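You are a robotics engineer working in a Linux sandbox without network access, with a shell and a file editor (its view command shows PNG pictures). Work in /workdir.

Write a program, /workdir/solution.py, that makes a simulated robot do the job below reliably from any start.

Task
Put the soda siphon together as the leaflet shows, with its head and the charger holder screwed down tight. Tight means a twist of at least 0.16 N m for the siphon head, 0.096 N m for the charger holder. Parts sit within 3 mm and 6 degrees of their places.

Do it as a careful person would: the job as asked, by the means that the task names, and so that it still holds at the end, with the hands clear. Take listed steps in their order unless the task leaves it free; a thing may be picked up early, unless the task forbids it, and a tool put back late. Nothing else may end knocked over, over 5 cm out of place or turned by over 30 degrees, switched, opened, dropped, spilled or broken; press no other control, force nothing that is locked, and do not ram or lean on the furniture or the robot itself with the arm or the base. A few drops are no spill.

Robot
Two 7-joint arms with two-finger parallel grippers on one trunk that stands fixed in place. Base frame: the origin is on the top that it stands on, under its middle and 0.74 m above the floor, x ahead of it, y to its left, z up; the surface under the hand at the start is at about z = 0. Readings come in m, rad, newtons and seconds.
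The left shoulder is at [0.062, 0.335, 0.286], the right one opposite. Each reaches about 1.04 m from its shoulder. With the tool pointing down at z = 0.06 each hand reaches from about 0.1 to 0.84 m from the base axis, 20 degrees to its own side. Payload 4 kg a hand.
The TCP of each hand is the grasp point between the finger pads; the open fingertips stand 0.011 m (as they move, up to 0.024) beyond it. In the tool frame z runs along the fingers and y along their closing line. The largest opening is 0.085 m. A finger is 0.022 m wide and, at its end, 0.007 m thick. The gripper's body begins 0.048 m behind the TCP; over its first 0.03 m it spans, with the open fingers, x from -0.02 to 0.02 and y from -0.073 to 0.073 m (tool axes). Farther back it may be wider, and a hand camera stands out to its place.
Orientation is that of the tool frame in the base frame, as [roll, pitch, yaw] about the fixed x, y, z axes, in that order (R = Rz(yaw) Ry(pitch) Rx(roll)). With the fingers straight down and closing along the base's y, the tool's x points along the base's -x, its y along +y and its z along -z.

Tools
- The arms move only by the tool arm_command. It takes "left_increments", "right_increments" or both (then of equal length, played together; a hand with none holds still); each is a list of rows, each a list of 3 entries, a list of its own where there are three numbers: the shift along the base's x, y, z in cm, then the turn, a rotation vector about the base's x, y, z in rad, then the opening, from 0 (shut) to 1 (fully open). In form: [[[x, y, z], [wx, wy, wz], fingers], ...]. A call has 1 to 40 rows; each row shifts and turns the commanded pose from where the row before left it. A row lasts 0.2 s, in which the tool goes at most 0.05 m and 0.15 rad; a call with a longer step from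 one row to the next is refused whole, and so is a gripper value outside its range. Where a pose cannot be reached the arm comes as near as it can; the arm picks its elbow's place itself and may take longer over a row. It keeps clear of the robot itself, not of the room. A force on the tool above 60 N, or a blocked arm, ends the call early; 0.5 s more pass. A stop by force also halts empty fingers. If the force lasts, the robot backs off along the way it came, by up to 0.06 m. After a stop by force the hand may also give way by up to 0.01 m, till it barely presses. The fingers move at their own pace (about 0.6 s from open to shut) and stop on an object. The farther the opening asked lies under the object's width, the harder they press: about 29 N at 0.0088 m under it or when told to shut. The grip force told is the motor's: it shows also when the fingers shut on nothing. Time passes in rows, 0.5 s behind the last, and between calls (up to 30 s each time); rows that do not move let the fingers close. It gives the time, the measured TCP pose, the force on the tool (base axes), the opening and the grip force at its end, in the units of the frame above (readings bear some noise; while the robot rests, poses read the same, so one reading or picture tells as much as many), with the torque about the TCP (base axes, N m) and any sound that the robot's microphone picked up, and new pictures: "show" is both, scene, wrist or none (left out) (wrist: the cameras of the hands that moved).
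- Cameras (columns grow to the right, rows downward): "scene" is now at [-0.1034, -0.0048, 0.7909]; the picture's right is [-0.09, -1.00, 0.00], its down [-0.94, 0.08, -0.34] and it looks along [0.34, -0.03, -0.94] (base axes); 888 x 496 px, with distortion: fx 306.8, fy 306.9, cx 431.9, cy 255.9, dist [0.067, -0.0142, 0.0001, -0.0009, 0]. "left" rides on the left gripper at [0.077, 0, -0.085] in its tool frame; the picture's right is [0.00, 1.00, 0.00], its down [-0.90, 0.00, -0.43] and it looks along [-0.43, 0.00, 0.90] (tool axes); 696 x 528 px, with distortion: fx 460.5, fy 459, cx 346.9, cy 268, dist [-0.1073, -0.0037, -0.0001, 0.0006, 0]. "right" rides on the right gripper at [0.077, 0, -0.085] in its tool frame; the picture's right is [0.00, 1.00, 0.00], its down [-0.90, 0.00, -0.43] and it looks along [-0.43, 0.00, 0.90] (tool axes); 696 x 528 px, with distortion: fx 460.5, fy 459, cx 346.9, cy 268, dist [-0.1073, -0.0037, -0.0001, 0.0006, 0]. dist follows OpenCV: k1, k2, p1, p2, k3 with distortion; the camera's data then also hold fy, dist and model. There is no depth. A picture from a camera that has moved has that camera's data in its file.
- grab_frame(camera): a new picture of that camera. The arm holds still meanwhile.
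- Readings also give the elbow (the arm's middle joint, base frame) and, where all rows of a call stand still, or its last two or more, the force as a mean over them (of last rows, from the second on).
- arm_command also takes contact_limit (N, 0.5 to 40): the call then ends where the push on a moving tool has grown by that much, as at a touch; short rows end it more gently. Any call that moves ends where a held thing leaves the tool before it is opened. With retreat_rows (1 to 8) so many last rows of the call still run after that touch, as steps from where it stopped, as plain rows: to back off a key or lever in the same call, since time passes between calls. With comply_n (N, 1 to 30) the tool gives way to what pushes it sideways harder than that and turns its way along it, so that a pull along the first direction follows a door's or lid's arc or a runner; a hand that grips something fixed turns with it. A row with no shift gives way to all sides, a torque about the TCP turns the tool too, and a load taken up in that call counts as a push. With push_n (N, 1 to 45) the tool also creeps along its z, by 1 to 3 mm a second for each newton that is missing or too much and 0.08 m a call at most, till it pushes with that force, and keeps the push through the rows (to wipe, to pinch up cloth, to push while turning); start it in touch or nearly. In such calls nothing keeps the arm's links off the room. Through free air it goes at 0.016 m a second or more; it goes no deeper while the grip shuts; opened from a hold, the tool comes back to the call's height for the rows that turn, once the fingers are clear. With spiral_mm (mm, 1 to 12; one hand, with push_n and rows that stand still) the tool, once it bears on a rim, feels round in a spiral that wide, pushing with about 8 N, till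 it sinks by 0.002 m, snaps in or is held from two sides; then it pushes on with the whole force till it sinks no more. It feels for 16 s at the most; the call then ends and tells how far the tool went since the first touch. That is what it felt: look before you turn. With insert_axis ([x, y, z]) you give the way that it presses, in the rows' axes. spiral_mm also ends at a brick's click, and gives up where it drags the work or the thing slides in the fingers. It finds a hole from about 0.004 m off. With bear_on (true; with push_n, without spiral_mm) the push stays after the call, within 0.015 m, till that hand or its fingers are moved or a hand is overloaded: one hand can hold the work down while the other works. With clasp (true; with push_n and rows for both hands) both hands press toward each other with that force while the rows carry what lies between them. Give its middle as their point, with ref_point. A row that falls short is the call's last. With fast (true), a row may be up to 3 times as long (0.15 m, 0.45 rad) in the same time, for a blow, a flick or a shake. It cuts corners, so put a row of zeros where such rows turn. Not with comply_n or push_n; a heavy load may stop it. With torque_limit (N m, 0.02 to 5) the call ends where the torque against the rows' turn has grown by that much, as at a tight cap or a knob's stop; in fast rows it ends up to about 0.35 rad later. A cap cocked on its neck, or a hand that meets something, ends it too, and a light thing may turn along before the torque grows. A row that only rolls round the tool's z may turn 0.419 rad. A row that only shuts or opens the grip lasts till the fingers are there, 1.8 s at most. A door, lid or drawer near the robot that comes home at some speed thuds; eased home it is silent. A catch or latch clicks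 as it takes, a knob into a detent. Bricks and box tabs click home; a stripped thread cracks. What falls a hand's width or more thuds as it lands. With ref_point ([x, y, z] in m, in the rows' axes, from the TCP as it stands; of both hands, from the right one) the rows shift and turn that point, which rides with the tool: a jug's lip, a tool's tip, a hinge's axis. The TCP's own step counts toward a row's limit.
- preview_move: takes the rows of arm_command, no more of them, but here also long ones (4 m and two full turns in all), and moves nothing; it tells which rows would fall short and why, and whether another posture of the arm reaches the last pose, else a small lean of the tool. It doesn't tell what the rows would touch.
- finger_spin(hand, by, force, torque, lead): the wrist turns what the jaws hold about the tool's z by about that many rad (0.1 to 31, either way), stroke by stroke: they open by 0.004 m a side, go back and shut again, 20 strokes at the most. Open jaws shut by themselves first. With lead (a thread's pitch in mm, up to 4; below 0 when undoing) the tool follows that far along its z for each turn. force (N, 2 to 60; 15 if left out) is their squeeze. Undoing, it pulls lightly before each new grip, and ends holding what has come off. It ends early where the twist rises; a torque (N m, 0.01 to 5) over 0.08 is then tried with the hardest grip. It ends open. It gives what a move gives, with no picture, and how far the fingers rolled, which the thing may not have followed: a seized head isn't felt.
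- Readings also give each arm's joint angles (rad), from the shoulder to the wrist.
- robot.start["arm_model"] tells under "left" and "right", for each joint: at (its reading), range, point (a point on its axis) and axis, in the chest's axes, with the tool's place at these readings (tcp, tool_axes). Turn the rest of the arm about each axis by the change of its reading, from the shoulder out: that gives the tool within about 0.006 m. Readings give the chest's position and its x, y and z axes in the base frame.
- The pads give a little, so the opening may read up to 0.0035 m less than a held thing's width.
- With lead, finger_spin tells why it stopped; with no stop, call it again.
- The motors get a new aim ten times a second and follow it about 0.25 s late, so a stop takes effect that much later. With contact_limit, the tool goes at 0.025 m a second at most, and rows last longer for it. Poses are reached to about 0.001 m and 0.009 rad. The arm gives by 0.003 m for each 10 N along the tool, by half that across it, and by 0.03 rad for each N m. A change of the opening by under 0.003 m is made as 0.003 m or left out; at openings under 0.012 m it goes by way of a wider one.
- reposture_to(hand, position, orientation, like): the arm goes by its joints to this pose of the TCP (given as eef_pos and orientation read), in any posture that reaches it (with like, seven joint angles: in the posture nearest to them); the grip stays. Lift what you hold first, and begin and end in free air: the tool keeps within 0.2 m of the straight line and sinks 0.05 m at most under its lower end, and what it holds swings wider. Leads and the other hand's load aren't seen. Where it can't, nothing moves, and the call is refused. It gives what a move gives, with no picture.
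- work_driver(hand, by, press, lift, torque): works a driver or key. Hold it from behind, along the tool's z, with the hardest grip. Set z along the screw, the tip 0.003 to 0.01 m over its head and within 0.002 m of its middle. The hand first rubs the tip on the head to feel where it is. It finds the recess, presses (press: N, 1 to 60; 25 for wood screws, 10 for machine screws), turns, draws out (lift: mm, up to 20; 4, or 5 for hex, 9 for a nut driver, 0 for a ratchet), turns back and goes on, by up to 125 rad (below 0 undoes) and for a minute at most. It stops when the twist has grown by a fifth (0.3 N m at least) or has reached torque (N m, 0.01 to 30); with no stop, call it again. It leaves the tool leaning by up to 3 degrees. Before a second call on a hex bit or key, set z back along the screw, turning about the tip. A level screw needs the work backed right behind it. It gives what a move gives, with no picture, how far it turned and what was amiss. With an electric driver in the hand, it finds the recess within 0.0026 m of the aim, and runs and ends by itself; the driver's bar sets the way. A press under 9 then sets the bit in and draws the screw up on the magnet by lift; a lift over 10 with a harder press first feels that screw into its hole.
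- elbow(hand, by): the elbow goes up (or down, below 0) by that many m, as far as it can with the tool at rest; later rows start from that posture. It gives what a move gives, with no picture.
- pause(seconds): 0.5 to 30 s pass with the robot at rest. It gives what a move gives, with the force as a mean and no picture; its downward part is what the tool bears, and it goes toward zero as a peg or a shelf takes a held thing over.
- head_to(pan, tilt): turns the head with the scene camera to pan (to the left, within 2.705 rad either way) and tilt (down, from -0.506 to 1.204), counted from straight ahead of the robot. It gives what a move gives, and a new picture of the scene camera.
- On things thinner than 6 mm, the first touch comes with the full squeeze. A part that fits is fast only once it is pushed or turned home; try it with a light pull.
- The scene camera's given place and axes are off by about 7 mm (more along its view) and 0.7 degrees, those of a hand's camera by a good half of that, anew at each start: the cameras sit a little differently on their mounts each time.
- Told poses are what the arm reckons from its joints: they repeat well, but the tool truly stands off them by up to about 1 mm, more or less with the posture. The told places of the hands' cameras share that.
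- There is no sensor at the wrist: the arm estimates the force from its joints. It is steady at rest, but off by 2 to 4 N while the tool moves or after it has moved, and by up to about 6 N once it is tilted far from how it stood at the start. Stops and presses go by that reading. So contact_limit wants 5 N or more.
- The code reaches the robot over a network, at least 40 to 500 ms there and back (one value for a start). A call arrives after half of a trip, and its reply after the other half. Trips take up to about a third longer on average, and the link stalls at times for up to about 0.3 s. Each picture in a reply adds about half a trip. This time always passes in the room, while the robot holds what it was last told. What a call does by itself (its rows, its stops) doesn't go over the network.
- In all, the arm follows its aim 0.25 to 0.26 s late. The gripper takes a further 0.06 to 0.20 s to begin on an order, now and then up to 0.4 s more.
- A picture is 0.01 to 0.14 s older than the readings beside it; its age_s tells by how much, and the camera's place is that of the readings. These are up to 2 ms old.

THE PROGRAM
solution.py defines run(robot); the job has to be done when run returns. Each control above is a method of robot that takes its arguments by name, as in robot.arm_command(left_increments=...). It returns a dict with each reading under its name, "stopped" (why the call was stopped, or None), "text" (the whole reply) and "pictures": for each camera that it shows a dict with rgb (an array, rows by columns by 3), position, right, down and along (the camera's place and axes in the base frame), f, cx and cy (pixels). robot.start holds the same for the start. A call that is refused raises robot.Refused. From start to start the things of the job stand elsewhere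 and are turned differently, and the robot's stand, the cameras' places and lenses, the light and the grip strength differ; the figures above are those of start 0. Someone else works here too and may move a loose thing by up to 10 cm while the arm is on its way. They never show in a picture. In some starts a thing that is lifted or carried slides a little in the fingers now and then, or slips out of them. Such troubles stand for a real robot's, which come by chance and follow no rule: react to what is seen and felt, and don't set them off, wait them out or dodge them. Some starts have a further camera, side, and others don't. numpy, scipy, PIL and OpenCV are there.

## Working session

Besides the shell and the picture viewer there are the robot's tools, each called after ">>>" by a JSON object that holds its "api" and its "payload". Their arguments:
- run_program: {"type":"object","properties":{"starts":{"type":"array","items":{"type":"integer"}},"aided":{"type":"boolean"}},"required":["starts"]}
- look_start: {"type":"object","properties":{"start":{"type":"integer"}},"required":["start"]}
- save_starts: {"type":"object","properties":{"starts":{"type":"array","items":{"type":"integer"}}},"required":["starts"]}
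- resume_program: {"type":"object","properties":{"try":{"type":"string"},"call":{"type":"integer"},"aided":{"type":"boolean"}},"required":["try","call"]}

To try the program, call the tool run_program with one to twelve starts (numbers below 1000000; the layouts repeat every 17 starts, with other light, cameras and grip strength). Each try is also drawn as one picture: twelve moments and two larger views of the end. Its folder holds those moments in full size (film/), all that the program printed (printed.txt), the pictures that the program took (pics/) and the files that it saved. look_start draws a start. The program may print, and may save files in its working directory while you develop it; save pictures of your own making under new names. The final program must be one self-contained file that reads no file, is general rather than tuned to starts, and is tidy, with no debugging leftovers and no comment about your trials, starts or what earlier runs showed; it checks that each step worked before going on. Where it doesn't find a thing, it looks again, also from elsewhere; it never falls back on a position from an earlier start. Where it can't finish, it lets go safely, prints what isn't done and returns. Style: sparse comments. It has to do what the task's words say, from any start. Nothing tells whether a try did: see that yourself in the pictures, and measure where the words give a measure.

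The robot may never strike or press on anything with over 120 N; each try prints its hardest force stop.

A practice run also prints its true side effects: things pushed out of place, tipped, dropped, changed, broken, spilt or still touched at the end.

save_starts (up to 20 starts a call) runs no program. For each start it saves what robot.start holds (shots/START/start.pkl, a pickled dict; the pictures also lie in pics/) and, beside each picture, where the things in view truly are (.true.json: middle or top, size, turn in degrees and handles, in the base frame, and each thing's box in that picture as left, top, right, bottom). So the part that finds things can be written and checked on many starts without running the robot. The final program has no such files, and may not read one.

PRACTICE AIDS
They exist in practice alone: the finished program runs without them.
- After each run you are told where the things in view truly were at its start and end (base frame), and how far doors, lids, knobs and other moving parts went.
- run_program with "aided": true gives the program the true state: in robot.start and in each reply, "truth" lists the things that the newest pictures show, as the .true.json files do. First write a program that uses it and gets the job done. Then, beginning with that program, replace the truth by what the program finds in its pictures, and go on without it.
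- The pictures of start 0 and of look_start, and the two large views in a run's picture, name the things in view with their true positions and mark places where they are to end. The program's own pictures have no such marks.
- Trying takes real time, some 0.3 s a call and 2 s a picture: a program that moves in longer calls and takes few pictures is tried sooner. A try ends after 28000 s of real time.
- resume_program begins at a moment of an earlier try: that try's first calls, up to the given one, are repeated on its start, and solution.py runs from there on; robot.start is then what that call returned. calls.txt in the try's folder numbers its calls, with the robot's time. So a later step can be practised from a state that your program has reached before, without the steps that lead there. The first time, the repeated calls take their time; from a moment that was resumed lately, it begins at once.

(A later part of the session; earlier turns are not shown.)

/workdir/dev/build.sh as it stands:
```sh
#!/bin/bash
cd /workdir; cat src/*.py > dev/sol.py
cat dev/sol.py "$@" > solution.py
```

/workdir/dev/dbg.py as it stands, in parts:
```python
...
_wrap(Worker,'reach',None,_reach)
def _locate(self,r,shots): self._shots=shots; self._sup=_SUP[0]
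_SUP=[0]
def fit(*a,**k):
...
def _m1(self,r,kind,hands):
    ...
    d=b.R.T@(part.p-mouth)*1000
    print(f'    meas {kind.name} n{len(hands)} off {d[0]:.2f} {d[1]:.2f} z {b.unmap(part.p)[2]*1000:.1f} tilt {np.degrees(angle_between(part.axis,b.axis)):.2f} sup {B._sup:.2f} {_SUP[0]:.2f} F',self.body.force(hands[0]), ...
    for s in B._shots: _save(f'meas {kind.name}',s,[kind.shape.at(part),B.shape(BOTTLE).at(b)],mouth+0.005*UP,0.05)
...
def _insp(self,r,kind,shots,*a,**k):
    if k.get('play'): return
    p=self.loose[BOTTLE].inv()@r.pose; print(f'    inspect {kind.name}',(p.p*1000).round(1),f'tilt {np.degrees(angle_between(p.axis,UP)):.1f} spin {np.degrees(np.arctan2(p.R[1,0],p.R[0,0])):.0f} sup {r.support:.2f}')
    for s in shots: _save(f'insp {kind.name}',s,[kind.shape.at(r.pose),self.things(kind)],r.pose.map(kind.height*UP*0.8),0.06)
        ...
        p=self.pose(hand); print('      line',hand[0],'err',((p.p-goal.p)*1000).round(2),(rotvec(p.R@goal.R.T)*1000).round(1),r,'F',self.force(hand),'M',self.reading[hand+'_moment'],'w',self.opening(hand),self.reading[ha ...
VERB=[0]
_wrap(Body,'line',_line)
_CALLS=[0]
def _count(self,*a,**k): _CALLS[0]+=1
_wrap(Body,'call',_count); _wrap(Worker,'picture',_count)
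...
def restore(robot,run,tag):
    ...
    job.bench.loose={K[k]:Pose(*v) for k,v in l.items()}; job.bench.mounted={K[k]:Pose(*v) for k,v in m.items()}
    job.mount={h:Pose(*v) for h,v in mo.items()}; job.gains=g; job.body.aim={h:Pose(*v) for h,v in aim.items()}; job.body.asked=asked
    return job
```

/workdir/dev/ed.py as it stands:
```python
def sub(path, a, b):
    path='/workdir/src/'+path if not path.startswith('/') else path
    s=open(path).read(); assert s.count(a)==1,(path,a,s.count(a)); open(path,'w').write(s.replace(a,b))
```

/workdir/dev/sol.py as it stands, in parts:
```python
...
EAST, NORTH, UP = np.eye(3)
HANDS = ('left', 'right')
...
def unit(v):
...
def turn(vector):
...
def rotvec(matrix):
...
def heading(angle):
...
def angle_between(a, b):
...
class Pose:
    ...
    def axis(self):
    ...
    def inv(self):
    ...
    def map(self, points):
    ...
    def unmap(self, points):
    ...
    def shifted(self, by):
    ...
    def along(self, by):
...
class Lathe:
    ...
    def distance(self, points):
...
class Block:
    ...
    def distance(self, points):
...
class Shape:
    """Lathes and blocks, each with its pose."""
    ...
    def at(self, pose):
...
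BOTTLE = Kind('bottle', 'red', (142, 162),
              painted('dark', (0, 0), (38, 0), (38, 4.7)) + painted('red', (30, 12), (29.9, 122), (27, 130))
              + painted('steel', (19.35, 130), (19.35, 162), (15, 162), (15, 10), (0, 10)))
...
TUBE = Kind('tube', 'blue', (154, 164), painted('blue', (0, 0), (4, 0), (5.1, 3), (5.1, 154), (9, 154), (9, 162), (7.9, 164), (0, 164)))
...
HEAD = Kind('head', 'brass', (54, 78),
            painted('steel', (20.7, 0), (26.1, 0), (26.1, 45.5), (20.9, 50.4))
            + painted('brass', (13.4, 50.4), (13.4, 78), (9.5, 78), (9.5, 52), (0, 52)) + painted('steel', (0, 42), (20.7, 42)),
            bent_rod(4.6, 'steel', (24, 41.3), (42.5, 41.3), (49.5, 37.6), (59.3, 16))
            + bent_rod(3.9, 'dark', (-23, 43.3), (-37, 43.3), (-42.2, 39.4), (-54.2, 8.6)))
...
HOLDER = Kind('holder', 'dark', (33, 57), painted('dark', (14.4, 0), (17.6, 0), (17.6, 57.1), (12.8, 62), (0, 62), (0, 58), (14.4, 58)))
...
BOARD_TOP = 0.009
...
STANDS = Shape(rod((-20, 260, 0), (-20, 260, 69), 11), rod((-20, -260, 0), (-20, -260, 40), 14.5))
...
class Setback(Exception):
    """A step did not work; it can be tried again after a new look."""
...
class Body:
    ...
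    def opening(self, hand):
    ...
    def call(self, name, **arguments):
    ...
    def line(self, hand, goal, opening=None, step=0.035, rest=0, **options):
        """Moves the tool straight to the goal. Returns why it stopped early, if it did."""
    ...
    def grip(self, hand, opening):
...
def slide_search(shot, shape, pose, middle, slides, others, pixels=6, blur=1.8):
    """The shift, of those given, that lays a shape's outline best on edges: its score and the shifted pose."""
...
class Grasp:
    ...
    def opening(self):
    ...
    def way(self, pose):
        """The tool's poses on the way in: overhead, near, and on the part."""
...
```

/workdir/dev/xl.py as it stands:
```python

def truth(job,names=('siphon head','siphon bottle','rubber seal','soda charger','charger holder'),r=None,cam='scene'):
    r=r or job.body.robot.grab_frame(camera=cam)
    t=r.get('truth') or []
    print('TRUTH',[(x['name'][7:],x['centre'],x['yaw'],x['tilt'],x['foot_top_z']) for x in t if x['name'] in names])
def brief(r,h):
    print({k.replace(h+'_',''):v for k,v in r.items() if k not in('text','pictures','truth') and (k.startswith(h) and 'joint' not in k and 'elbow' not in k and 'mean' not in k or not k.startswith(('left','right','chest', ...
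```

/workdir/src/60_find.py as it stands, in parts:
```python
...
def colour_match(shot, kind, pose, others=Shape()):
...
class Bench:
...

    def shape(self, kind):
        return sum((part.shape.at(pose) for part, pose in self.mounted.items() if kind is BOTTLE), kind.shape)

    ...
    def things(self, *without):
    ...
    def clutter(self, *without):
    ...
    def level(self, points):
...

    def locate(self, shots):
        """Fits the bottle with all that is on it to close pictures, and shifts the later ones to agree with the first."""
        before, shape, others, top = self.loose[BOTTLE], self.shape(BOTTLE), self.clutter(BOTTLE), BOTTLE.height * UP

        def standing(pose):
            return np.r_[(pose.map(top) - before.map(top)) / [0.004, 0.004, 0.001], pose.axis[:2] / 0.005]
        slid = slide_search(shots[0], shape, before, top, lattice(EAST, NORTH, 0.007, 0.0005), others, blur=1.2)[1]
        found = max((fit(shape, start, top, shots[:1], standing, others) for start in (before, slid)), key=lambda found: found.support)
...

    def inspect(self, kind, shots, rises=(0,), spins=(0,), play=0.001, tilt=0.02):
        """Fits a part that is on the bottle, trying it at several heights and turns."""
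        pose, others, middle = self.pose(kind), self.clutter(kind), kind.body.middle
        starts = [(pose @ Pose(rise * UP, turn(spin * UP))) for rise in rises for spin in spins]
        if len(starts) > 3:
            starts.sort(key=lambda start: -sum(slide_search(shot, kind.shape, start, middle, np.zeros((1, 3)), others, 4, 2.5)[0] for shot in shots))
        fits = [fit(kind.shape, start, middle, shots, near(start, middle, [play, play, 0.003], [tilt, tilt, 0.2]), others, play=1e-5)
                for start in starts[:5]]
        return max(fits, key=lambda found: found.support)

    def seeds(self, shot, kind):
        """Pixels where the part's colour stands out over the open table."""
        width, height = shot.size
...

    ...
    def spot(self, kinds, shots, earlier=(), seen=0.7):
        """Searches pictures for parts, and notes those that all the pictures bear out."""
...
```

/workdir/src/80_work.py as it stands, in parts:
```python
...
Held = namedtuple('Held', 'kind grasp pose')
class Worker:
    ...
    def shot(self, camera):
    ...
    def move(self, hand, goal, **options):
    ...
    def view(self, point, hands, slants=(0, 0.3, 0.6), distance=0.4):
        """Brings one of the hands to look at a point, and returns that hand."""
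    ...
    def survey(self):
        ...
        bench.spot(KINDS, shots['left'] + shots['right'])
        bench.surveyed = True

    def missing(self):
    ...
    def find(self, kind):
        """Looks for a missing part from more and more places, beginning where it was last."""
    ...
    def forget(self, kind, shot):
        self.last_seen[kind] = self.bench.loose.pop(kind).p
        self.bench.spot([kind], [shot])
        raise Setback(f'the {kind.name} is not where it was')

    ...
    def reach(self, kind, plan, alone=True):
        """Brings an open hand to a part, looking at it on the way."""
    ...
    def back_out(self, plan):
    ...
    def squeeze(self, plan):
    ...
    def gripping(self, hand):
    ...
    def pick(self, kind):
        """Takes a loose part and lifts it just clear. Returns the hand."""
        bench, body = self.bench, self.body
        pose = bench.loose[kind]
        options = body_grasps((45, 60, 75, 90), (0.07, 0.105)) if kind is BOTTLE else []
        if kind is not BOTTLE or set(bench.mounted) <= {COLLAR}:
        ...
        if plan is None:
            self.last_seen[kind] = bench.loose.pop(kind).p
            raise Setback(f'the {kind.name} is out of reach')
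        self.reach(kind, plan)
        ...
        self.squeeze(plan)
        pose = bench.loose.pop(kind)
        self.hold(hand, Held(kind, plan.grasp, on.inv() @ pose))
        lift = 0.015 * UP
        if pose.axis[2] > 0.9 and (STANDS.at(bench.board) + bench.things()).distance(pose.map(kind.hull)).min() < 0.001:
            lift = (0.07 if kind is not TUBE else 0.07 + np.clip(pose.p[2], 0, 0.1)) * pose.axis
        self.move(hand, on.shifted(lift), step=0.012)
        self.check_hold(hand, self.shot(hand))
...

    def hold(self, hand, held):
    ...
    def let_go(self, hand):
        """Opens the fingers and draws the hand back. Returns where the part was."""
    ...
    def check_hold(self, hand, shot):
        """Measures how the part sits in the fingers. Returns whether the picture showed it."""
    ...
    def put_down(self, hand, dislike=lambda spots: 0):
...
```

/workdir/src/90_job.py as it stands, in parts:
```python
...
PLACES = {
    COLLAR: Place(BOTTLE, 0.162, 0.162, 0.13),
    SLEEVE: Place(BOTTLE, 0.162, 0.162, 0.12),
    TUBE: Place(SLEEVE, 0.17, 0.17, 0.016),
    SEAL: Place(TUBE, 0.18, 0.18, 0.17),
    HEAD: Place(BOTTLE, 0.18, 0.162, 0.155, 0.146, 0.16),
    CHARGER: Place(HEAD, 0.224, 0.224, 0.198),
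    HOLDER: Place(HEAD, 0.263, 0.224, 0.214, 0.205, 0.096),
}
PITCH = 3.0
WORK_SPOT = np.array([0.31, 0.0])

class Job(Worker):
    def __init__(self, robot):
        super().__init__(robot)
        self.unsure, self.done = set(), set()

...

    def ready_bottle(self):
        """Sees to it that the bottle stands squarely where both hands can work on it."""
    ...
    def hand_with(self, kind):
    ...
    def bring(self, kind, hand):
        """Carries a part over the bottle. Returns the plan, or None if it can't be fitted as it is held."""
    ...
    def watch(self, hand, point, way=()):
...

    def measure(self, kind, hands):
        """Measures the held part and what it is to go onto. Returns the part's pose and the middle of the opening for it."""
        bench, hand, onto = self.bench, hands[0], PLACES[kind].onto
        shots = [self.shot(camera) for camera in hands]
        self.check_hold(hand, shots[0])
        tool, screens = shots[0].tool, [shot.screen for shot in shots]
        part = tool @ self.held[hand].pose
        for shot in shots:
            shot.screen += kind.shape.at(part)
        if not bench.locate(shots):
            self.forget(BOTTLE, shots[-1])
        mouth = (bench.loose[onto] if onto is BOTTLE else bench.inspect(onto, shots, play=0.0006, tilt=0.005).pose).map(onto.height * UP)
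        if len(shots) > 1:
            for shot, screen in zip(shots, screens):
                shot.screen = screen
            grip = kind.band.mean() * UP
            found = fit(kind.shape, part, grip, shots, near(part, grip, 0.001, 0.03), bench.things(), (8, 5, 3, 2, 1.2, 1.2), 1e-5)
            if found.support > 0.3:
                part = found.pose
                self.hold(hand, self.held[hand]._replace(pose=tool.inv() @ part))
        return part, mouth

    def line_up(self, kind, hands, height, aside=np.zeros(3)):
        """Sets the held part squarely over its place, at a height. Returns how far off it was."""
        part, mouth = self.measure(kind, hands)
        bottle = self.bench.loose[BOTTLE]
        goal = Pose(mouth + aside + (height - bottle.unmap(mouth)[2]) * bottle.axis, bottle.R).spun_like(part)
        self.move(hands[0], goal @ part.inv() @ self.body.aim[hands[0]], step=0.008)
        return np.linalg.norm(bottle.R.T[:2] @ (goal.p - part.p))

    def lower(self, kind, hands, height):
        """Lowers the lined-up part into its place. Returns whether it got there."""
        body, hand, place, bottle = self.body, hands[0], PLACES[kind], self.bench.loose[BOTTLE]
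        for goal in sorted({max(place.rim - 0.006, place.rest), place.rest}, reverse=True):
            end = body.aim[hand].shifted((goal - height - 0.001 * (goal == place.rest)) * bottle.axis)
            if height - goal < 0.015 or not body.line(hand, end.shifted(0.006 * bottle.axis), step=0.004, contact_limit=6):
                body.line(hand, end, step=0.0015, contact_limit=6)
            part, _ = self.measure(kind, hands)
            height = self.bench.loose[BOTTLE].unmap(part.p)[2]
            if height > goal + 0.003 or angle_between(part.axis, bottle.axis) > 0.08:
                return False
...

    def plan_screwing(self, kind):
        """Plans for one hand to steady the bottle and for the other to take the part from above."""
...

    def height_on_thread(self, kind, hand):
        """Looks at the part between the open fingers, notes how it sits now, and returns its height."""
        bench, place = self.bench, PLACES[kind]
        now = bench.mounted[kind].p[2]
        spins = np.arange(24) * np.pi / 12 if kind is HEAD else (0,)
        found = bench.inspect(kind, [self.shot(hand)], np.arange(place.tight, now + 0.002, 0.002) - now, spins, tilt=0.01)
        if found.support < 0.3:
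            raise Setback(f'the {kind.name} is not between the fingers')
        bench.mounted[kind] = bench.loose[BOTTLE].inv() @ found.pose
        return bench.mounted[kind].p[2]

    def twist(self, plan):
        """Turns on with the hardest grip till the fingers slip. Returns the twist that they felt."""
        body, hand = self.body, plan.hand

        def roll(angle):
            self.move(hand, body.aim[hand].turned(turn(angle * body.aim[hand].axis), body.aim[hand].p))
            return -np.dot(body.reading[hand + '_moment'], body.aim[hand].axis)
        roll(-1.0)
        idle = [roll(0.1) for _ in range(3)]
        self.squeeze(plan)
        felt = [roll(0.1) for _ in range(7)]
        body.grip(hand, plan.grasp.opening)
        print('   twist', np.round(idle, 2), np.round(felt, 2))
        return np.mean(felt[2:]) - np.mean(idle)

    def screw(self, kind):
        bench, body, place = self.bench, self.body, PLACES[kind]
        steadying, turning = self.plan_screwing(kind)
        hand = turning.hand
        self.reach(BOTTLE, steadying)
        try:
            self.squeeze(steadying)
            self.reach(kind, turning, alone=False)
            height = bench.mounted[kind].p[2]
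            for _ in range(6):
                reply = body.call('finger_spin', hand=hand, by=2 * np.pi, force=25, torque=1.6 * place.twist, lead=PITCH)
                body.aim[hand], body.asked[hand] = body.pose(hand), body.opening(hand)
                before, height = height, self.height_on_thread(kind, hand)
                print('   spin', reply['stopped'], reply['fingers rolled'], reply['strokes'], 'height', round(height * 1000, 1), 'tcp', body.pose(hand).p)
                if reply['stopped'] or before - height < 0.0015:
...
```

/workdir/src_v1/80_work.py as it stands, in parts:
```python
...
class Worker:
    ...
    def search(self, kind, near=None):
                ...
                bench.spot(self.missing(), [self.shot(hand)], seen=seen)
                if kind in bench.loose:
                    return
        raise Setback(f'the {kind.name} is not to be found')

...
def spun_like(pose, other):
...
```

View /workdir/pics/a.png

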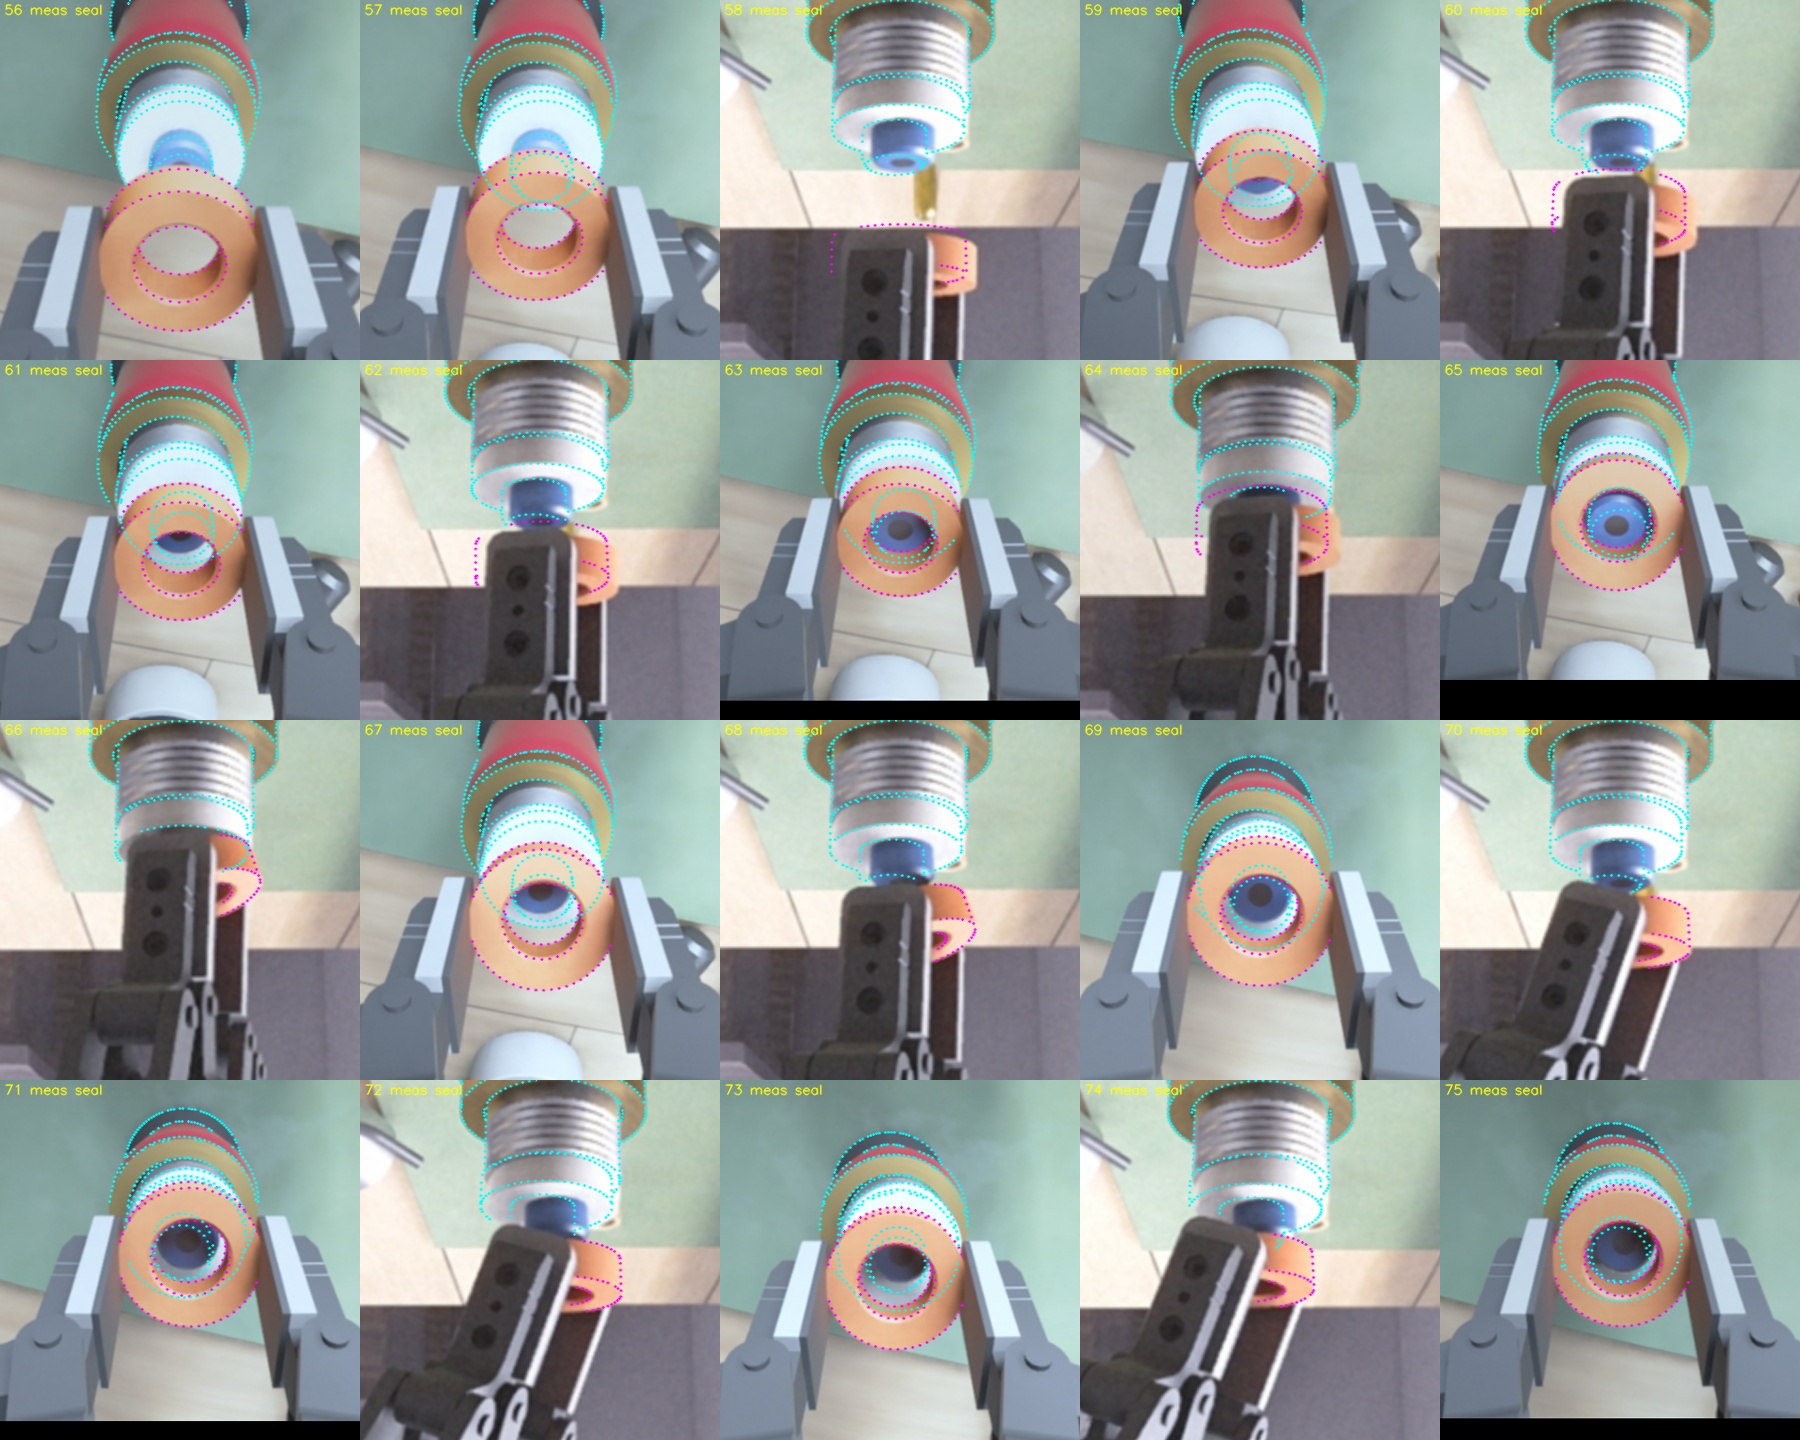

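```bash
cd /workdir; rm -rf src_v2; cp -r src src_v2; cd dev; cat > /tmp/e1.py <<'EOF'
from ed import sub
sub('80_work.py', "        bench.surveyed = True\n", "")
sub('60_find.py', '''    def locate(self, shots):
        """Fits the bottle with all that is on it to close pictures, and shifts the later ones to agree with the first."""
        before, shape, others, top = self.loose[BOTTLE], self.shape(BOTTLE), self.clutter(BOTTLE), BOTTLE.height * UP

        def standing(pose):
            return np.r_[(pose.map(top) - before.map(top)) / [0.004, 0.004, 0.001], pose.axis[:2] / 0.005]
''', '''    def locate(self, shots, cover=Shape()):
        """Fits the bottle with all that is on it to close pictures, and shifts the second to agree with the first."""
        before, shape, others, top = self.loose[BOTTLE], self.shape(BOTTLE), self.clutter(BOTTLE) + cover, BOTTLE.height * UP
        expected = before.map(top) * [1, 1, 0] + top + self.level(before.p) * UP

        def standing(pose):
            return np.r_[(pose.map(top) - expected) / [0.004, 0.004, 0.0005], pose.axis[:2] / 0.004]
''')
sub('60_find.py', '''    def inspect(self, kind, shots, rises=(0,), spins=(0,), play=0.001, tilt=0.02):
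        """Fits a part that is on the bottle, trying it at several heights and turns."""
        pose, others, middle = self.pose(kind), self.clutter(kind), kind.body.middle
        starts = [(pose @ Pose(rise * UP, turn(spin * UP))) for rise in rises for spin in spins]
        if len(starts) > 3:
            starts.sort(key=lambda start: -sum(slide_search(shot, kind.shape, start, middle, np.zeros((1, 3)), others, 4, 2.5)[0] for shot in shots))
        fits = [fit(kind.shape, start, middle, shots, near(start, middle, [play, play, 0.003], [tilt, tilt, 0.2]), others, play=1e-5)
                for start in starts[:5]]
        return max(fits, key=lambda found: found.support)
''', '''    def inspect(self, kind, shots, starts=None, play=0.001, tilt=0.02, cover=Shape()):
        """Fits a part that is on the bottle, from the likeliest of some poses in the bottle's frame."""
        others, top = self.clutter(kind) + cover, kind.height * UP
        starts = [self.loose[BOTTLE] @ start for start in starts or [self.mounted[kind]]]
        if len(starts) > 5:
            starts.sort(key=lambda start: -sum(slide_search(shot, kind.shape, start, top, np.zeros((1, 3)), others, 4, 2.5)[0] for shot in shots))
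        fits = [fit(kind.shape, start, top, shots, near(start, top, [play, play, 0.003], [tilt, tilt, 0.2]), others, play=1e-5)
                for start in starts[:5]]
        best = max(fits, key=lambda found: found.support)
        best.colour = max(colour_match(shot, kind, best.pose, others) for shot in shots)
        return best
''')
sub('60_find.py', '''    def shape(self, kind):
''', '''    def remove(self, kind):
        pose = self.pose(kind)
        (self.mounted if kind in self.mounted else self.loose).pop(kind)
        return pose

    def shape(self, kind):
''')
sub('80_work.py', '''        self.last_seen[kind] = self.bench.loose.pop(kind).p
        self.bench.spot([kind], [shot])''', '''        self.last_seen[kind] = self.bench.remove(kind).p
        self.bench.spot([kind], [shot])''')
sub('80_work.py', '''        """Takes a loose part and lifts it just clear. Returns the hand."""
        bench, body = self.bench, self.body
        pose = bench.loose[kind]
''', '''        """Takes a part and lifts it just clear. Returns the hand."""
        bench, body = self.bench, self.body
        pose = bench.pose(kind)
''')
sub('80_work.py', '''            self.last_seen[kind] = bench.loose.pop(kind).p
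            raise Setback(f'the {kind.name} is out of reach')''', '''            if kind in bench.loose:
                self.last_seen[kind] = bench.remove(kind).p
            raise Setback(f'the {kind.name} is out of reach')''')
sub('80_work.py', '''        pose = bench.loose.pop(kind)
        self.hold(hand, Held(kind, plan.grasp, on.inv() @ pose))
        lift = 0.015 * UP
        if pose.axis[2] > 0.9 and (STANDS.at(bench.board) + bench.things()).distance(pose.map(kind.hull)).min() < 0.001:
            lift = (0.07 if kind is not TUBE else 0.07 + np.clip(pose.p[2], 0, 0.1)) * pose.axis
''', '''        pose = bench.remove(kind)
        self.hold(hand, Held(kind, plan.grasp, on.inv() @ pose))
        lift, around = 0.015 * UP, STANDS.at(bench.board) + bench.things()
        if pose.axis[2] > 0.9 and around.distance(pose.map(kind.hull)).min() < 0.001:
            free = (rise for rise in np.arange(0.02, 0.2, 0.01) if around.distance(pose.along(rise).map(kind.hull)).min() > 0.008)
            lift = next(free, 0.02) * pose.axis
''')

s=open('/workdir/src/90_job.py').read()
a=s.index('    def measure(self'); b=s.index('    def plan_screwing(')
s=s[:a]+'''    def measure(self, kind, hands):
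        """Measures the held part and what it is to go onto. Returns the part's pose and the middle of the opening for it."""
        bench, hand, onto = self.bench, hands[0], PLACES[kind].onto
        shots = [self.shot(camera) for camera in hands]
        self.check_hold(hand, shots[0])
        tool = shots[0].tool
        part = tool @ self.held[hand].pose
        if not bench.locate(shots, kind.shape.at(part)):
            self.forget(BOTTLE, shots[-1])
        under = bench.pose(onto)
        if onto is not BOTTLE:
            found = bench.inspect(onto, shots, play=0.0005, tilt=0.005, cover=kind.shape.at(part))
            if found.support > 0.4 and np.linalg.norm((found.pose.map(onto.height * UP) - under.map(onto.height * UP))[:2]) < 0.002:
                under = found.pose
        if len(shots) > 1:
            part = bench.triangulate(kind, part, shots[0].eye.p, shots[1])
            self.hold(hand, self.held[hand]._replace(pose=tool.inv() @ part))
        return part, under.map(onto.height * UP)

    def line_up(self, kind, hands, height, aside=np.zeros(3)):
        """Sets the held part squarely over its place, at a height. Returns how far off it was."""
        part, mouth = self.measure(kind, hands)
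        bottle = self.bench.loose[BOTTLE]
        square = part if kind.ring and angle_between(part.axis, bottle.axis) < 0.05 else bottle
        goal = Pose(mouth + aside + (height - bottle.unmap(mouth)[2]) * bottle.axis, square.R).spun_like(part)
        self.move(hands[0], goal @ self.held[hands[0]].pose.inv(), step=0.008)
        return np.linalg.norm(bottle.R.T[:2] @ (goal.p - part.p))

    def lower(self, kind, hands, height):
        """Lowers the lined-up part into its place. Returns whether it got there."""
        body, hand, place, bottle = self.body, hands[0], PLACES[kind], self.bench.loose[BOTTLE]
        for goal in [place.rim - 0.006] * (place.rim - place.rest > 0.009) + [place.rest]:
            end = body.aim[hand].shifted((goal - height - 0.001 * (goal == place.rest)) * bottle.axis)
            if height - goal < 0.015 or not body.line(hand, end.shifted(0.006 * bottle.axis), step=0.004, contact_limit=6):
                body.line(hand, end, step=0.0015, contact_limit=6)
            part, _ = self.measure(kind, hands)
            height = self.bench.loose[BOTTLE].unmap(part.p)[2]
            if height > goal + 0.0035 or angle_between(part.axis, bottle.axis) > 0.12:
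                return False
        return True

    def draw_out(self, hand, height):
        """Lifts the held part straight up till its lower end is at a height over the bottle's foot."""
        body = self.body
        rise = height + BOARD_TOP - (body.pose(hand) @ self.held[hand].pose).p[2]
        if rise > 0:
            body.line(hand, body.aim[hand].shifted(rise * UP), step=0.008)

    def seat(self, kind, hand):
        bench, place = self.bench, PLACES[kind]
        plan = self.bring(kind, hand)
        if plan is None:
            return self.put_down(hand)
        try:
            self.line_up(kind, [hand], place.top + 0.02)
            hands = self.watch(hand, bench.loose[BOTTLE].map(place.rim * UP), plan.way)
            if place.top > place.rim:
                self.line_up(kind, hands, place.top + 0.005)
            for attempt in range(6):
                aside = 0.0008 * heading(1.6 * attempt) * (attempt > 1)
                for gap in (0.01, 0.006, 0.004, 0.003, 0.003):
                    if self.line_up(kind, hands, place.rim + gap, aside) < 0.0006 and gap < 0.005:
                        break
                if self.lower(kind, hands, place.rim + gap):
                    break
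                self.draw_out(hand, place.rim + 0.012)
            else:
                self.failed.append((hand, plan.way[0]))
                raise Setback(f'the {kind.name} does not go in')
        except Setback:
            if self.gripping(hand):
                self.draw_out(hand, place.top + 0.03)
            raise
        self.leave_on_bottle(hand)
        self.verify(kind, [self.shot(camera) for camera in hands])

    def leave_on_bottle(self, hand):
        kind = self.held[hand].kind
        pose = self.bench.loose[BOTTLE].inv() @ self.let_go(hand)
        self.bench.mounted[kind] = upright(PLACES[kind].rest, pose)

    def verify(self, kind, shots):
        """Sees whether a part that was let go over the bottle is in its place, is stuck higher up or is gone."""
        bench, place = self.bench, PLACES[kind]
        pose = bench.mounted.pop(kind)
        located = bench.locate(shots, kind.shape.at(bench.loose[BOTTLE] @ pose))
        bench.mounted[kind] = pose
        if not located:
            self.forget(BOTTLE, shots[-1])
        lowest = place.tight or place.rest
        starts = [upright(z, pose) for z in np.arange(lowest - 0.002, place.rest + 0.004, 0.002)]
        found = bench.inspect(kind, shots, starts, tilt=0.03)
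        if found.support < 0.5 or found.colour < 0.35:
            tilts = [np.eye(3)] + [turn(0.2 * heading(a)) for a in np.arange(4) * np.pi / 2 if kind is not TUBE]
            starts = [upright(z, pose) @ Pose(np.zeros(3), tilt @ turn(spin * UP)) for z in np.arange(lowest, place.top + 0.008, 0.004)
                      for tilt in tilts for spin in (np.arange(12) * np.pi / 6 if kind is HEAD else (0,))]
            found = max(found, bench.inspect(kind, shots, starts, play=0.005, tilt=0.2), key=lambda found: found.merit)
        if found.support < 0.35 or found.colour < 0.35:
            self.forget(kind, shots[-1])
        bench.mounted[kind] = pose = bench.loose[BOTTLE].inv() @ found.pose
        top = pose.map(kind.height * UP)
        if not lowest - 0.004 < top[2] - kind.height < place.rest + 0.0025 or pose.axis[2] < np.cos(0.09) or np.hypot(*top[:2]) > 0.004:
            raise Setback(f'the {kind.name} is not in its place')
        bench.mounted[kind] = upright(np.clip(pose.p[2], lowest, place.rest), pose)
        self.seated.add(kind)

'''+s[b:]
a=s.index('    def height_on_thread(')
s=s[:a]+'''    def height_on_thread(self, kind, hand):
        """Looks at the part between the open fingers, notes how it sits now, and returns its height."""
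        bench, place = self.bench, PLACES[kind]
        spins = np.arange(24) * np.pi / 12 if kind is HEAD else (0,)
        starts = [Pose(z * UP, turn(spin * UP)) for z in np.arange(place.tight, place.rest + 0.001, 0.003) for spin in spins]
        found = bench.inspect(kind, [self.shot(hand)], starts, tilt=0.01)
        if found.support < 0.3:
            self.seated.discard(kind)
            raise Setback(f'the {kind.name} is not between the fingers')
        pose = bench.loose[BOTTLE].inv() @ found.pose
        bench.mounted[kind] = upright(pose.p[2], pose)
        return pose.p[2]

    def spin(self, hand, turns, **options):
        body = self.body
        reply = body.call('finger_spin', hand=hand, by=2 * np.pi * turns, force=25, lead=1000 * PITCH * np.sign(turns), **options)
        body.aim[hand], body.asked[hand] = body.pose(hand), body.opening(hand)
        return reply['stopped']

    def run_down(self, kind, plan):
        """Turns the part till it goes no deeper. One that sticks on the way is undone again."""
        place, hand, stalls = PLACES[kind], plan.hand, 0
        height = self.height_on_thread(kind, hand)
        while stalls < 3:
            stopped = self.spin(hand, 1, torque=1.6 * place.twist)
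            before, height = height, self.height_on_thread(kind, hand)
            sank = before - height > PITCH / 3
            if (stopped or not sank) and height < place.tight + 0.002:
                return
            stalls += 1 if not sank else 0.25
        self.seated.discard(kind)
        self.spin(hand, -0.5 - max(place.rest - height, 0) / PITCH)
        raise Setback(f'the {kind.name} does not go down its thread')

    def tighten(self, plan):
        """Turns on with the hardest grip till the fingers slip."""
        body, hand = self.body, plan.hand
        self.move(hand, body.aim[hand] @ Pose(np.zeros(3), turn(-0.7 * UP)))
        self.squeeze(plan)
        body.line(hand, body.aim[hand] @ Pose(np.zeros(3), turn(0.7 * UP)))
        body.grip(hand, plan.grasp.opening)

    def screw(self, kind):
        bench, place = self.bench, PLACES[kind]
        steadying, turning = self.plan_screwing(kind)
        self.reach(BOTTLE, steadying)
        self.squeeze(steadying)
        try:
            self.reach(kind, turning, alone=False)
            try:
                self.run_down(kind, turning)
                self.tighten(turning)
                if abs(self.height_on_thread(kind, turning.hand) - place.tight) > 0.002 or not self.gripping(steadying.hand):
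                    raise Setback(f'the {kind.name} is not tight')
                bench.mounted[kind] = upright(place.tight, bench.mounted[kind])
            finally:
                self.back_out(turning)
        finally:
            self.back_out(steadying)

    def recover(self):
        """Opens a hand that has lost its part. A part lost over the bottle is looked for there first."""
        bench = self.bench
        for hand, (kind, _, held) in list(self.held.items()):
            if not self.gripping(hand):
                lost = (self.body.pose(hand) @ held).p
                if BOTTLE in bench.loose and np.linalg.norm((lost - bench.loose[BOTTLE].p)[:2]) < 0.03 and kind in PLACES:
                    self.leave_on_bottle(hand)
                else:
                    self.let_go(hand)

    def fit_part(self, kind):
        bench = self.bench
        self.ready_bottle()
        if kind in bench.mounted and kind not in self.seated:
            top = bench.loose[BOTTLE].map(PLACES[kind].rim * UP)
            shots = [self.shot(self.view(top, [hand], (1.0, 0.8, 0.6), 0.28)) for hand in HANDS]
            try:
                self.verify(kind, shots)
            except Setback:
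                if BOTTLE not in bench.loose:
                    raise
        if kind not in self.seated:
            self.find(kind)
            self.seat(kind, self.hand_with(kind) or self.pick(kind))
        if kind in self.seated:
            if PLACES[kind].twist:
                self.screw(kind)
            self.done.add(kind)
'''
s=s.replace("self.unsure, self.done = set(), set()","self.seated, self.done = set(), set()").replace("0.224, 0.214, 0.205, 0.096","0.224, 0.217, 0.208, 0.096").replace("PITCH = 3.0","PITCH = 0.003")
s=s.replace('''class Job(Worker):''','''def upright(height, like):
    """A pose on the bottle's axis, turned about it like another."""
    return Pose(height * UP, np.eye(3)).spun_like(like)


class Job(Worker):''')
open('/workdir/src/90_job.py','w').write(s)
sub('60_find.py','''    def seeds(self, shot, kind):
''','''    def triangulate(self, kind, pose, eye, shot):
        """Betters a pose that was seen from one eye with a picture from the side."""
        ends, others = np.outer([0, kind.band.mean() + 0.005], UP), self.things()
        rays = unit(pose.map(ends) - eye)

        def prior(p):
            off = p.map(ends) - pose.map(ends)
            depth = (off * rays).sum(axis=1)
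            return np.r_[(off - depth[:, None] * rays).ravel() / 0.00015, depth[1] / 0.002, rotvec(p.R @ pose.R.T) / 0.03]
        slid = slide_search(shot, kind.shape, pose, ends[0], np.outer(np.arange(-0.006, 0.0061, 0.0003), rays[0]), others, 3, 1.2)[1]
        found = max((fit(kind.shape, start, ends[0], [shot], prior, others, reaches) for start, reaches in
                     ((pose, (8, 5, 3, 2, 1.2, 1.2)), (slid, (2, 1.2, 1.2)))), key=lambda found: found.support)
        return found.pose if found.support > 0.3 else pose

    def seeds(self, shot, kind):
''')
EOF
python3 /tmp/e1.py
python3 - <<'EOF'
import re
p='/workdir/dev/dbg.py'; s=open(p).read()
s=s.replace("def _locate(self,r,shots): self._shots=shots; self._sup=_SUP[0]","def _locate(self,r,shots,*a): self._shots=shots; self._sup=_SUP[0]\ndef _tri(self,r,kind,pose,eye,shot): self._tri=((r.p-pose.p)@unit(pose.p-eye)*1000,_SUP[0])\n_wrap(Bench,'triangulate',_tri)")
s=s.replace("sup {B._sup:.2f} {_SUP[0]:.2f} F'","sup {B._sup:.2f} {_SUP[0]:.2f} tri {B._tri[0] if len(hands)>1 else 0:.1f} bz {b.p[2]*1000:.1f} mouth {(b.unmap(mouth)*1000).round(1)} F'")
s=s.replace("    if k.get('play'): return\n","    if k.get('cover'): return\n").replace("p=self.loose[BOTTLE].inv()@r.pose; print(f'    inspect {kind.name}',(p.p*1000).round(1),","p=self.loose[BOTTLE].inv()@r.pose; print(f'    inspect {kind.name}',((p.map(kind.height*UP)-kind.height*UP)*1000).round(1),f'col {r.colour:.2f}',")
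s=s.replace("VERB=[0]\n","VERB=[0]\ndef _spin(self,r,hand,turns,**k): print('   spin',turns,r,self.body.reading.get('fingers rolled'),self.body.reading.get('strokes'),'tcp',self.body.pose(hand).p,self.body.reading.get('sound'),'t',self.body.reading['clock'])\n_wrap(Job,'spin',_spin)\n")
s=s.replace("job.body.asked=asked\n","job.body.asked=asked\n    job.seated=set(job.bench.mounted); job.done=set(job.seated)\n")
open(p,'w').write(s)
EOF
cat > /workdir/dev/x3.py <<'EOF'

def run(robot):
    job=restore(robot,'018_start10','charger')
    B=job.bench
    for k,p in B.mounted.items(): B.mounted[k]=upright(PLACES[k].tight or PLACES[k].rest,p)
    def run_down(kind,plan):
        hand=plan.hand
        job.height_on_thread(kind,hand)
        for tq in (0.1,0.1,0.1,0.1,0.1,0.1,0.15,0.2,0.3,0.5):
            r=job.spin(hand,1,torque=tq); print(tq, job.body.reading['text'][:260].replace('\n',' '))
            job.height_on_thread(kind,hand); truth(job,('charger holder','siphon head','soda charger'))
        job.tighten(plan); print(job.body.reading['text'][:400].replace('\n',' ')); truth(job,('charger holder','siphon head','soda charger'))
        job.spin(hand,1,torque=1.0); print(job.body.reading['text'][:400].replace('\n',' ')); truth(job,('charger holder','siphon head','soda charger'))
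    job.run_down=run_down
    for i in range(2):
        try: job.fit_part(HOLDER); break
        except Setback as e:
            print('SETBACK',e); job.recover()
            if 'tight' in str(e): break
    print('done'+' '*1500)
EOF
cd /workdir; dev/build.sh dev/dbg.py dev/xl.py dev/x3.py; python3 -c "import solution"
```

```text
Traceback (most recent call last):
  File "/tmp/e1.py", line 1, in <module>
    from ed import sub
ModuleNotFoundError: No module named 'ed'
Traceback (most recent call last):
  File "<string>", line 1, in <module>
    import solution
  File "/workdir/solution.py", line 1828, in <module>
    _wrap(Bench,'triangulate',_tri)
    ~~~~~^^^^^^^^^^^^^^^^^^^^^^^^^^
  File "/workdir/solution.py", line 1807, in _wrap
    f=getattr(cls,name)
AttributeError: type object 'Bench' has no attribute 'triangulate'
```

>>> {"api": "resume_program", "payload": {"try": "018_start10", "call": 411, "aided": true}}

```text
start 10: the program crashed; ended at 639 s after 0 calls; force stops 0; side effects: none; picture: runs/019_start10/film.png
truly, at the start (base frame, m): siphon bottle middle [0.305, 0.067, 0.09], turned 149.0 degrees; neck collar middle [0.223, 0.251, 0.015], turned -27.0 degrees; level sleeve middle [0.302, 0.343, 0.034], turned 28.0 degrees; riser tube middle [0.337, 0.232, 0.091], turned -90.0 degrees; rubber seal middle [0.168, 0.076, 0.005], turned -65.0 degrees; soda charger middle [0.321, -0.364, 0.042], turned 127.0 degrees; siphon head middle [0.164, -0.165, 0.025], turned -155.0 degrees; charger holder middle [0.161, -0.077, 0.018], turned -14.0 degrees; green work board middle [0.357, -0.028, 0.035], turned -90.0 degrees
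truly, at the end (base frame, m): siphon bottle middle [0.305, 0.066, 0.09], turned 149.0 degrees; neck collar middle [0.306, 0.065, 0.145], turned -41.0 degrees; soda charger middle [0.305, 0.066, 0.238], turned 52.0 degrees; siphon head middle [0.302, 0.067, 0.194], turned 163.0 degrees; charger holder middle [0.161, -0.077, 0.018], turned -14.0 degrees; green work board middle [0.357, -0.028, 0.035], turned -90.0 degrees
Traceback (most recent call last):
  File "solution.py", line 1828, in <module>
    _wrap(Bench,'triangulate',_tri)
    ~~~~~^^^^^^^^^^^^^^^^^^^^^^^^^^
  File "solution.py", line 1807, in _wrap
    f=getattr(cls,name)
AttributeError: type object 'Bench' has no attribute 'triangulate'
```

```bash
cd /workdir; diff -rq src src_v2 && echo "src unchanged"; ls /tmp/e1.py && PYTHONPATH=/workdir/dev python3 /tmp/e1.py; diff -rq src src_v2; dev/build.sh dev/dbg.py dev/xl.py dev/x3.py; python3 -c "import solution; print('ok')"
```

```text
src unchanged
/tmp/e1.py
Files src/60_find.py and src_v2/60_find.py differ
Files src/80_work.py and src_v2/80_work.py differ
Files src/90_job.py and src_v2/90_job.py differ
ok
```

>>> {"api": "resume_program", "payload": {"try": "018_start10", "call": 411, "aided": true}}

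```text
start 10: the program ran to its end; ended at 984 s after 99 calls; force stops 0; side effects: none; picture: runs/020_start10/film.png
truly, at the start (base frame, m): siphon bottle middle [0.305, 0.067, 0.09], turned 149.0 degrees; neck collar middle [0.223, 0.251, 0.015], turned -27.0 degrees; level sleeve middle [0.302, 0.343, 0.034], turned 28.0 degrees; riser tube middle [0.337, 0.232, 0.091], turned -90.0 degrees; rubber seal middle [0.168, 0.076, 0.005], turned -65.0 degrees; soda charger middle [0.321, -0.364, 0.042], turned 127.0 degrees; siphon head middle [0.164, -0.165, 0.025], turned -155.0 degrees; charger holder middle [0.161, -0.077, 0.018], turned -14.0 degrees; green work board middle [0.357, -0.028, 0.035], turned -90.0 degrees
truly, at the end (base frame, m): siphon bottle middle [0.305, 0.065, 0.09], turned 147.0 degrees; neck collar middle [0.305, 0.065, 0.145], turned -43.0 degrees; siphon head middle [0.302, 0.066, 0.194], turned 161.0 degrees; charger holder middle [0.305, 0.065, 0.248], turned -97.0 degrees; green work board middle [0.357, -0.028, 0.035], turned -90.0 degrees
_joint angles: [-0.035, 0.351, -1.127, 1.756, 0.33, 1.25, 1.911] left_elbow: [0.1988, 0.344, 0.6831] right_eef_pos: [0.3078, 0.0561, 0.1028] right_ori
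TRUTH [('head', [0.302, 0.066, 0.194], 161.0, 0, [0.155, 0.233]), (' holder', [0.305, 0.065, 0.248], -97.0, 0, [0.217, 0.279])]
   spin 1 it turns too hard, or the strokes slip, at about 0.70 N m 1.745 4 tcp [0.305 0.065 0.277] None t 971.8
clock: 971.8 left_eef_pos: [0.3047, 0.0652, 0.2773] left_orientation: [3.14, 0.0, -2.249] left_contact_force: [1.8, 0.8, -1.5] left_mean force: [1.85, 0.87, -1.45] left_moment: [-0.16, 0.24, -0.2] left_opening: 0.0527 left_finger_force: 0.0 left_joint angles: [0.017, 0.312, -1.038, 1.756, 0.283, 1.239, 1.121] left_elbow: [0.1841, 0.3358, 0.688] right_eef_pos: [0.3075, 0.0559, 0.1028] right_orienta
TRUTH [('head', [0.302, 0.066, 0.194], 161.0, 0, [0.155, 0.233]), (' holder', [0.305, 0.065, 0.248], -97.0, 0, [0.217, 0.279])]
    inspect holder [ -1.7  -0.1 209.5] col 0.93 tilt 0.2 spin -0 sup 0.71
done
```

```bash
cd /workdir; grep -v '^ *$' runs/020_start10/printed.txt | grep -v '^clock\|^0\.[0-9]* clock' | cut -c1-190
```

```text
  reach holder right lean 45.0 beyond 0.0035 spare 0.02 cost 2.7 t 639.0
    meas holder n1 off 2.72 0.77 z 296.9 tilt 0.93 sup 0.64 0.62 tri 0.0 bz 8.7 mouth [  0.1   0.1 223.9] F [-1.7  2.3  1.4] t 667.5
   watch left slant 57.0 across 110.0 t 672.2
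    meas holder n2 off -0.16 0.58 z 282.5 tilt 0.31 sup 0.69 0.59 tri 0.8 bz 8.4 mouth [  0.   -0.1 224. ] F [-1.3  0.2  1.2] t 672.2
    meas holder n2 off -0.49 -0.15 z 267.7 tilt 0.35 sup 0.69 0.56 tri 1.2 bz 8.3 mouth [  0.   -0.1 224. ] F [-1.   0.8  0.5] t 674.7
    meas holder n2 off -0.90 -0.69 z 233.1 tilt 1.07 sup 0.66 0.57 tri 0.9 bz 8.3 mouth [  0.  -0. 224.] F [-0.5  2.   1.9] t 677.7
    meas holder n2 off -0.46 -0.14 z 229.6 tilt 0.42 sup 0.66 0.65 tri 0.8 bz 8.6 mouth [  0.  -0. 224.] F [-1.   2.1  2.6] t 680.0
    meas holder n2 off -0.29 -0.50 z 216.8 tilt 0.87 sup 0.69 0.69 tri 0.7 bz 8.5 mouth [  0.  -0. 224.] F [-1.4  2.9  2.6] t 684.8
    inspect holder [ -0.   -0.2 216.8] col 0.95 tilt 0.3 spin 113 sup 0.62
  reach bottle right lean 80.0 beyond 0.008 spare 0.025 cost 8.0 t 688.9
  reach holder left lean 0.0 beyond 0 spare 0.02 cost 0.4 t 708.7
    inspect holder [ -0.2  -1.2 218.3] col 0.94 tilt 0.1 spin -0 sup 0.72
   spin 1 None 6.283 4 tcp [0.305 0.066 0.281] None t 751.9
    inspect holder [ -0.1  -1.3 216.1] col 0.94 tilt 0.1 spin -0 sup 0.71
TRUTH [('head', [0.302, 0.066, 0.194], 163.0, 0, [0.155, 0.233]), (' holder', [0.305, 0.065, 0.254], -95.0, 0, [0.223, 0.285])]
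   spin 1 None 6.283 4 tcp [0.305 0.066 0.279] None t 786.7
    inspect holder [ -0.2  -1.3 214.4] col 0.93 tilt 0.1 spin -0 sup 0.71
TRUTH [('head', [0.302, 0.066, 0.194], 163.0, 0, [0.155, 0.233]), (' holder', [0.305, 0.065, 0.252], -95.0, 0, [0.221, 0.283])]
   spin 1 None 6.283 3 tcp [0.306 0.066 0.277] None t 812.3
    inspect holder [  0.6   1.4 212.2] col 0.70 tilt 0.5 spin 0 sup 0.75
TRUTH [('head', [0.302, 0.067, 0.194], 163.0, 0, [0.155, 0.233]), (' holder', [0.305, 0.066, 0.25], -95.0, 0, [0.219, 0.281])]
   spin 1 the twist at the wrist rose to the torque asked for 5.62 4 tcp [0.306 0.066 0.276] None t 854.4
    inspect holder [ -0.7   0.6 209.8] col 0.81 tilt 0.3 spin -0 sup 0.69
TRUTH [('head', [0.302, 0.067, 0.194], 163.0, 0, [0.155, 0.233]), (' holder', [0.305, 0.066, 0.248], -83.0, 0, [0.217, 0.279])]
   spin 1 the twist at the wrist rose to the torque asked for 0.0 2 tcp [0.306 0.066 0.276] None t 867.4
    inspect holder [ -0.6   0.8 209.9] col 0.78 tilt 0.3 spin -0 sup 0.67
TRUTH [('head', [0.302, 0.067, 0.194], 163.0, 0, [0.155, 0.233]), (' holder', [0.305, 0.066, 0.248], -85.0, 0, [0.217, 0.279])]
   spin 1 the twist at the wrist rose to the torque asked for 0.0 2 tcp [0.306 0.066 0.276] None t 880.5
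    inspect holder [ -0.5   1.  210. ] col 0.78 tilt 0.4 spin -0 sup 0.69
TRUTH [('head', [0.302, 0.067, 0.194], 163.0, 0, [0.155, 0.233]), (' holder', [0.305, 0.066, 0.248], -86.0, 0, [0.217, 0.279])]
   spin 1 the twist at the wrist rose to the torque asked for 0.035 2 tcp [0.305 0.066 0.276] None t 893.8
    inspect holder [ -0.5   1.1 210. ] col 0.78 tilt 0.4 spin -0 sup 0.70
TRUTH [('head', [0.302, 0.067, 0.194], 163.0, 0, [0.155, 0.233]), (' holder', [0.305, 0.066, 0.248], -91.0, 0, [0.217, 0.279])]
   spin 1 the twist at the wrist rose to the torque asked for 0.035 2 tcp [0.306 0.066 0.276] None t 907.2
    inspect holder [ -0.3   0.8 209.7] col 0.77 tilt 0.4 spin -0 sup 0.71
TRUTH [('head', [0.302, 0.067, 0.194], 163.0, 0, [0.155, 0.233]), (' holder', [0.305, 0.066, 0.248], -93.0, 0, [0.217, 0.279])]
   spin 1 the twist at the wrist rose to the torque asked for 0.017 2 tcp [0.306 0.066 0.276] None t 920.7
    inspect holder [ -0.4   1.1 209.6] col 0.78 tilt 0.4 spin 0 sup 0.73
TRUTH [('head', [0.302, 0.067, 0.194], 163.0, 0, [0.155, 0.233]), (' holder', [0.305, 0.066, 0.248], -95.0, 0, [0.217, 0.279])]
   spin 1 the twist at the wrist rose to the torque asked for 0.035 2 tcp [0.306 0.066 0.276] None t 934.0
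    inspect holder [ -0.6   0.9 209.8] col 0.78 tilt 0.4 spin 0 sup 0.73
TRUTH [('head', [0.302, 0.066, 0.194], 162.0, 0, [0.155, 0.233]), (' holder', [0.305, 0.065, 0.248], -94.0, 0, [0.217, 0.279])]
TRUTH [('head', [0.302, 0.066, 0.194], 161.0, 0, [0.155, 0.233]), (' holder', [0.305, 0.065, 0.248], -97.0, 0, [0.217, 0.279])]
   spin 1 it turns too hard, or the strokes slip, at about 0.70 N m 1.745 4 tcp [0.305 0.065 0.277] None t 971.8
TRUTH [('head', [0.302, 0.066, 0.194], 161.0, 0, [0.155, 0.233]), (' holder', [0.305, 0.065, 0.248], -97.0, 0, [0.217, 0.279])]
    inspect holder [ -1.7  -0.1 209.5] col 0.93 tilt 0.2 spin -0 sup 0.71
done                                                                                                                                                                                          
```

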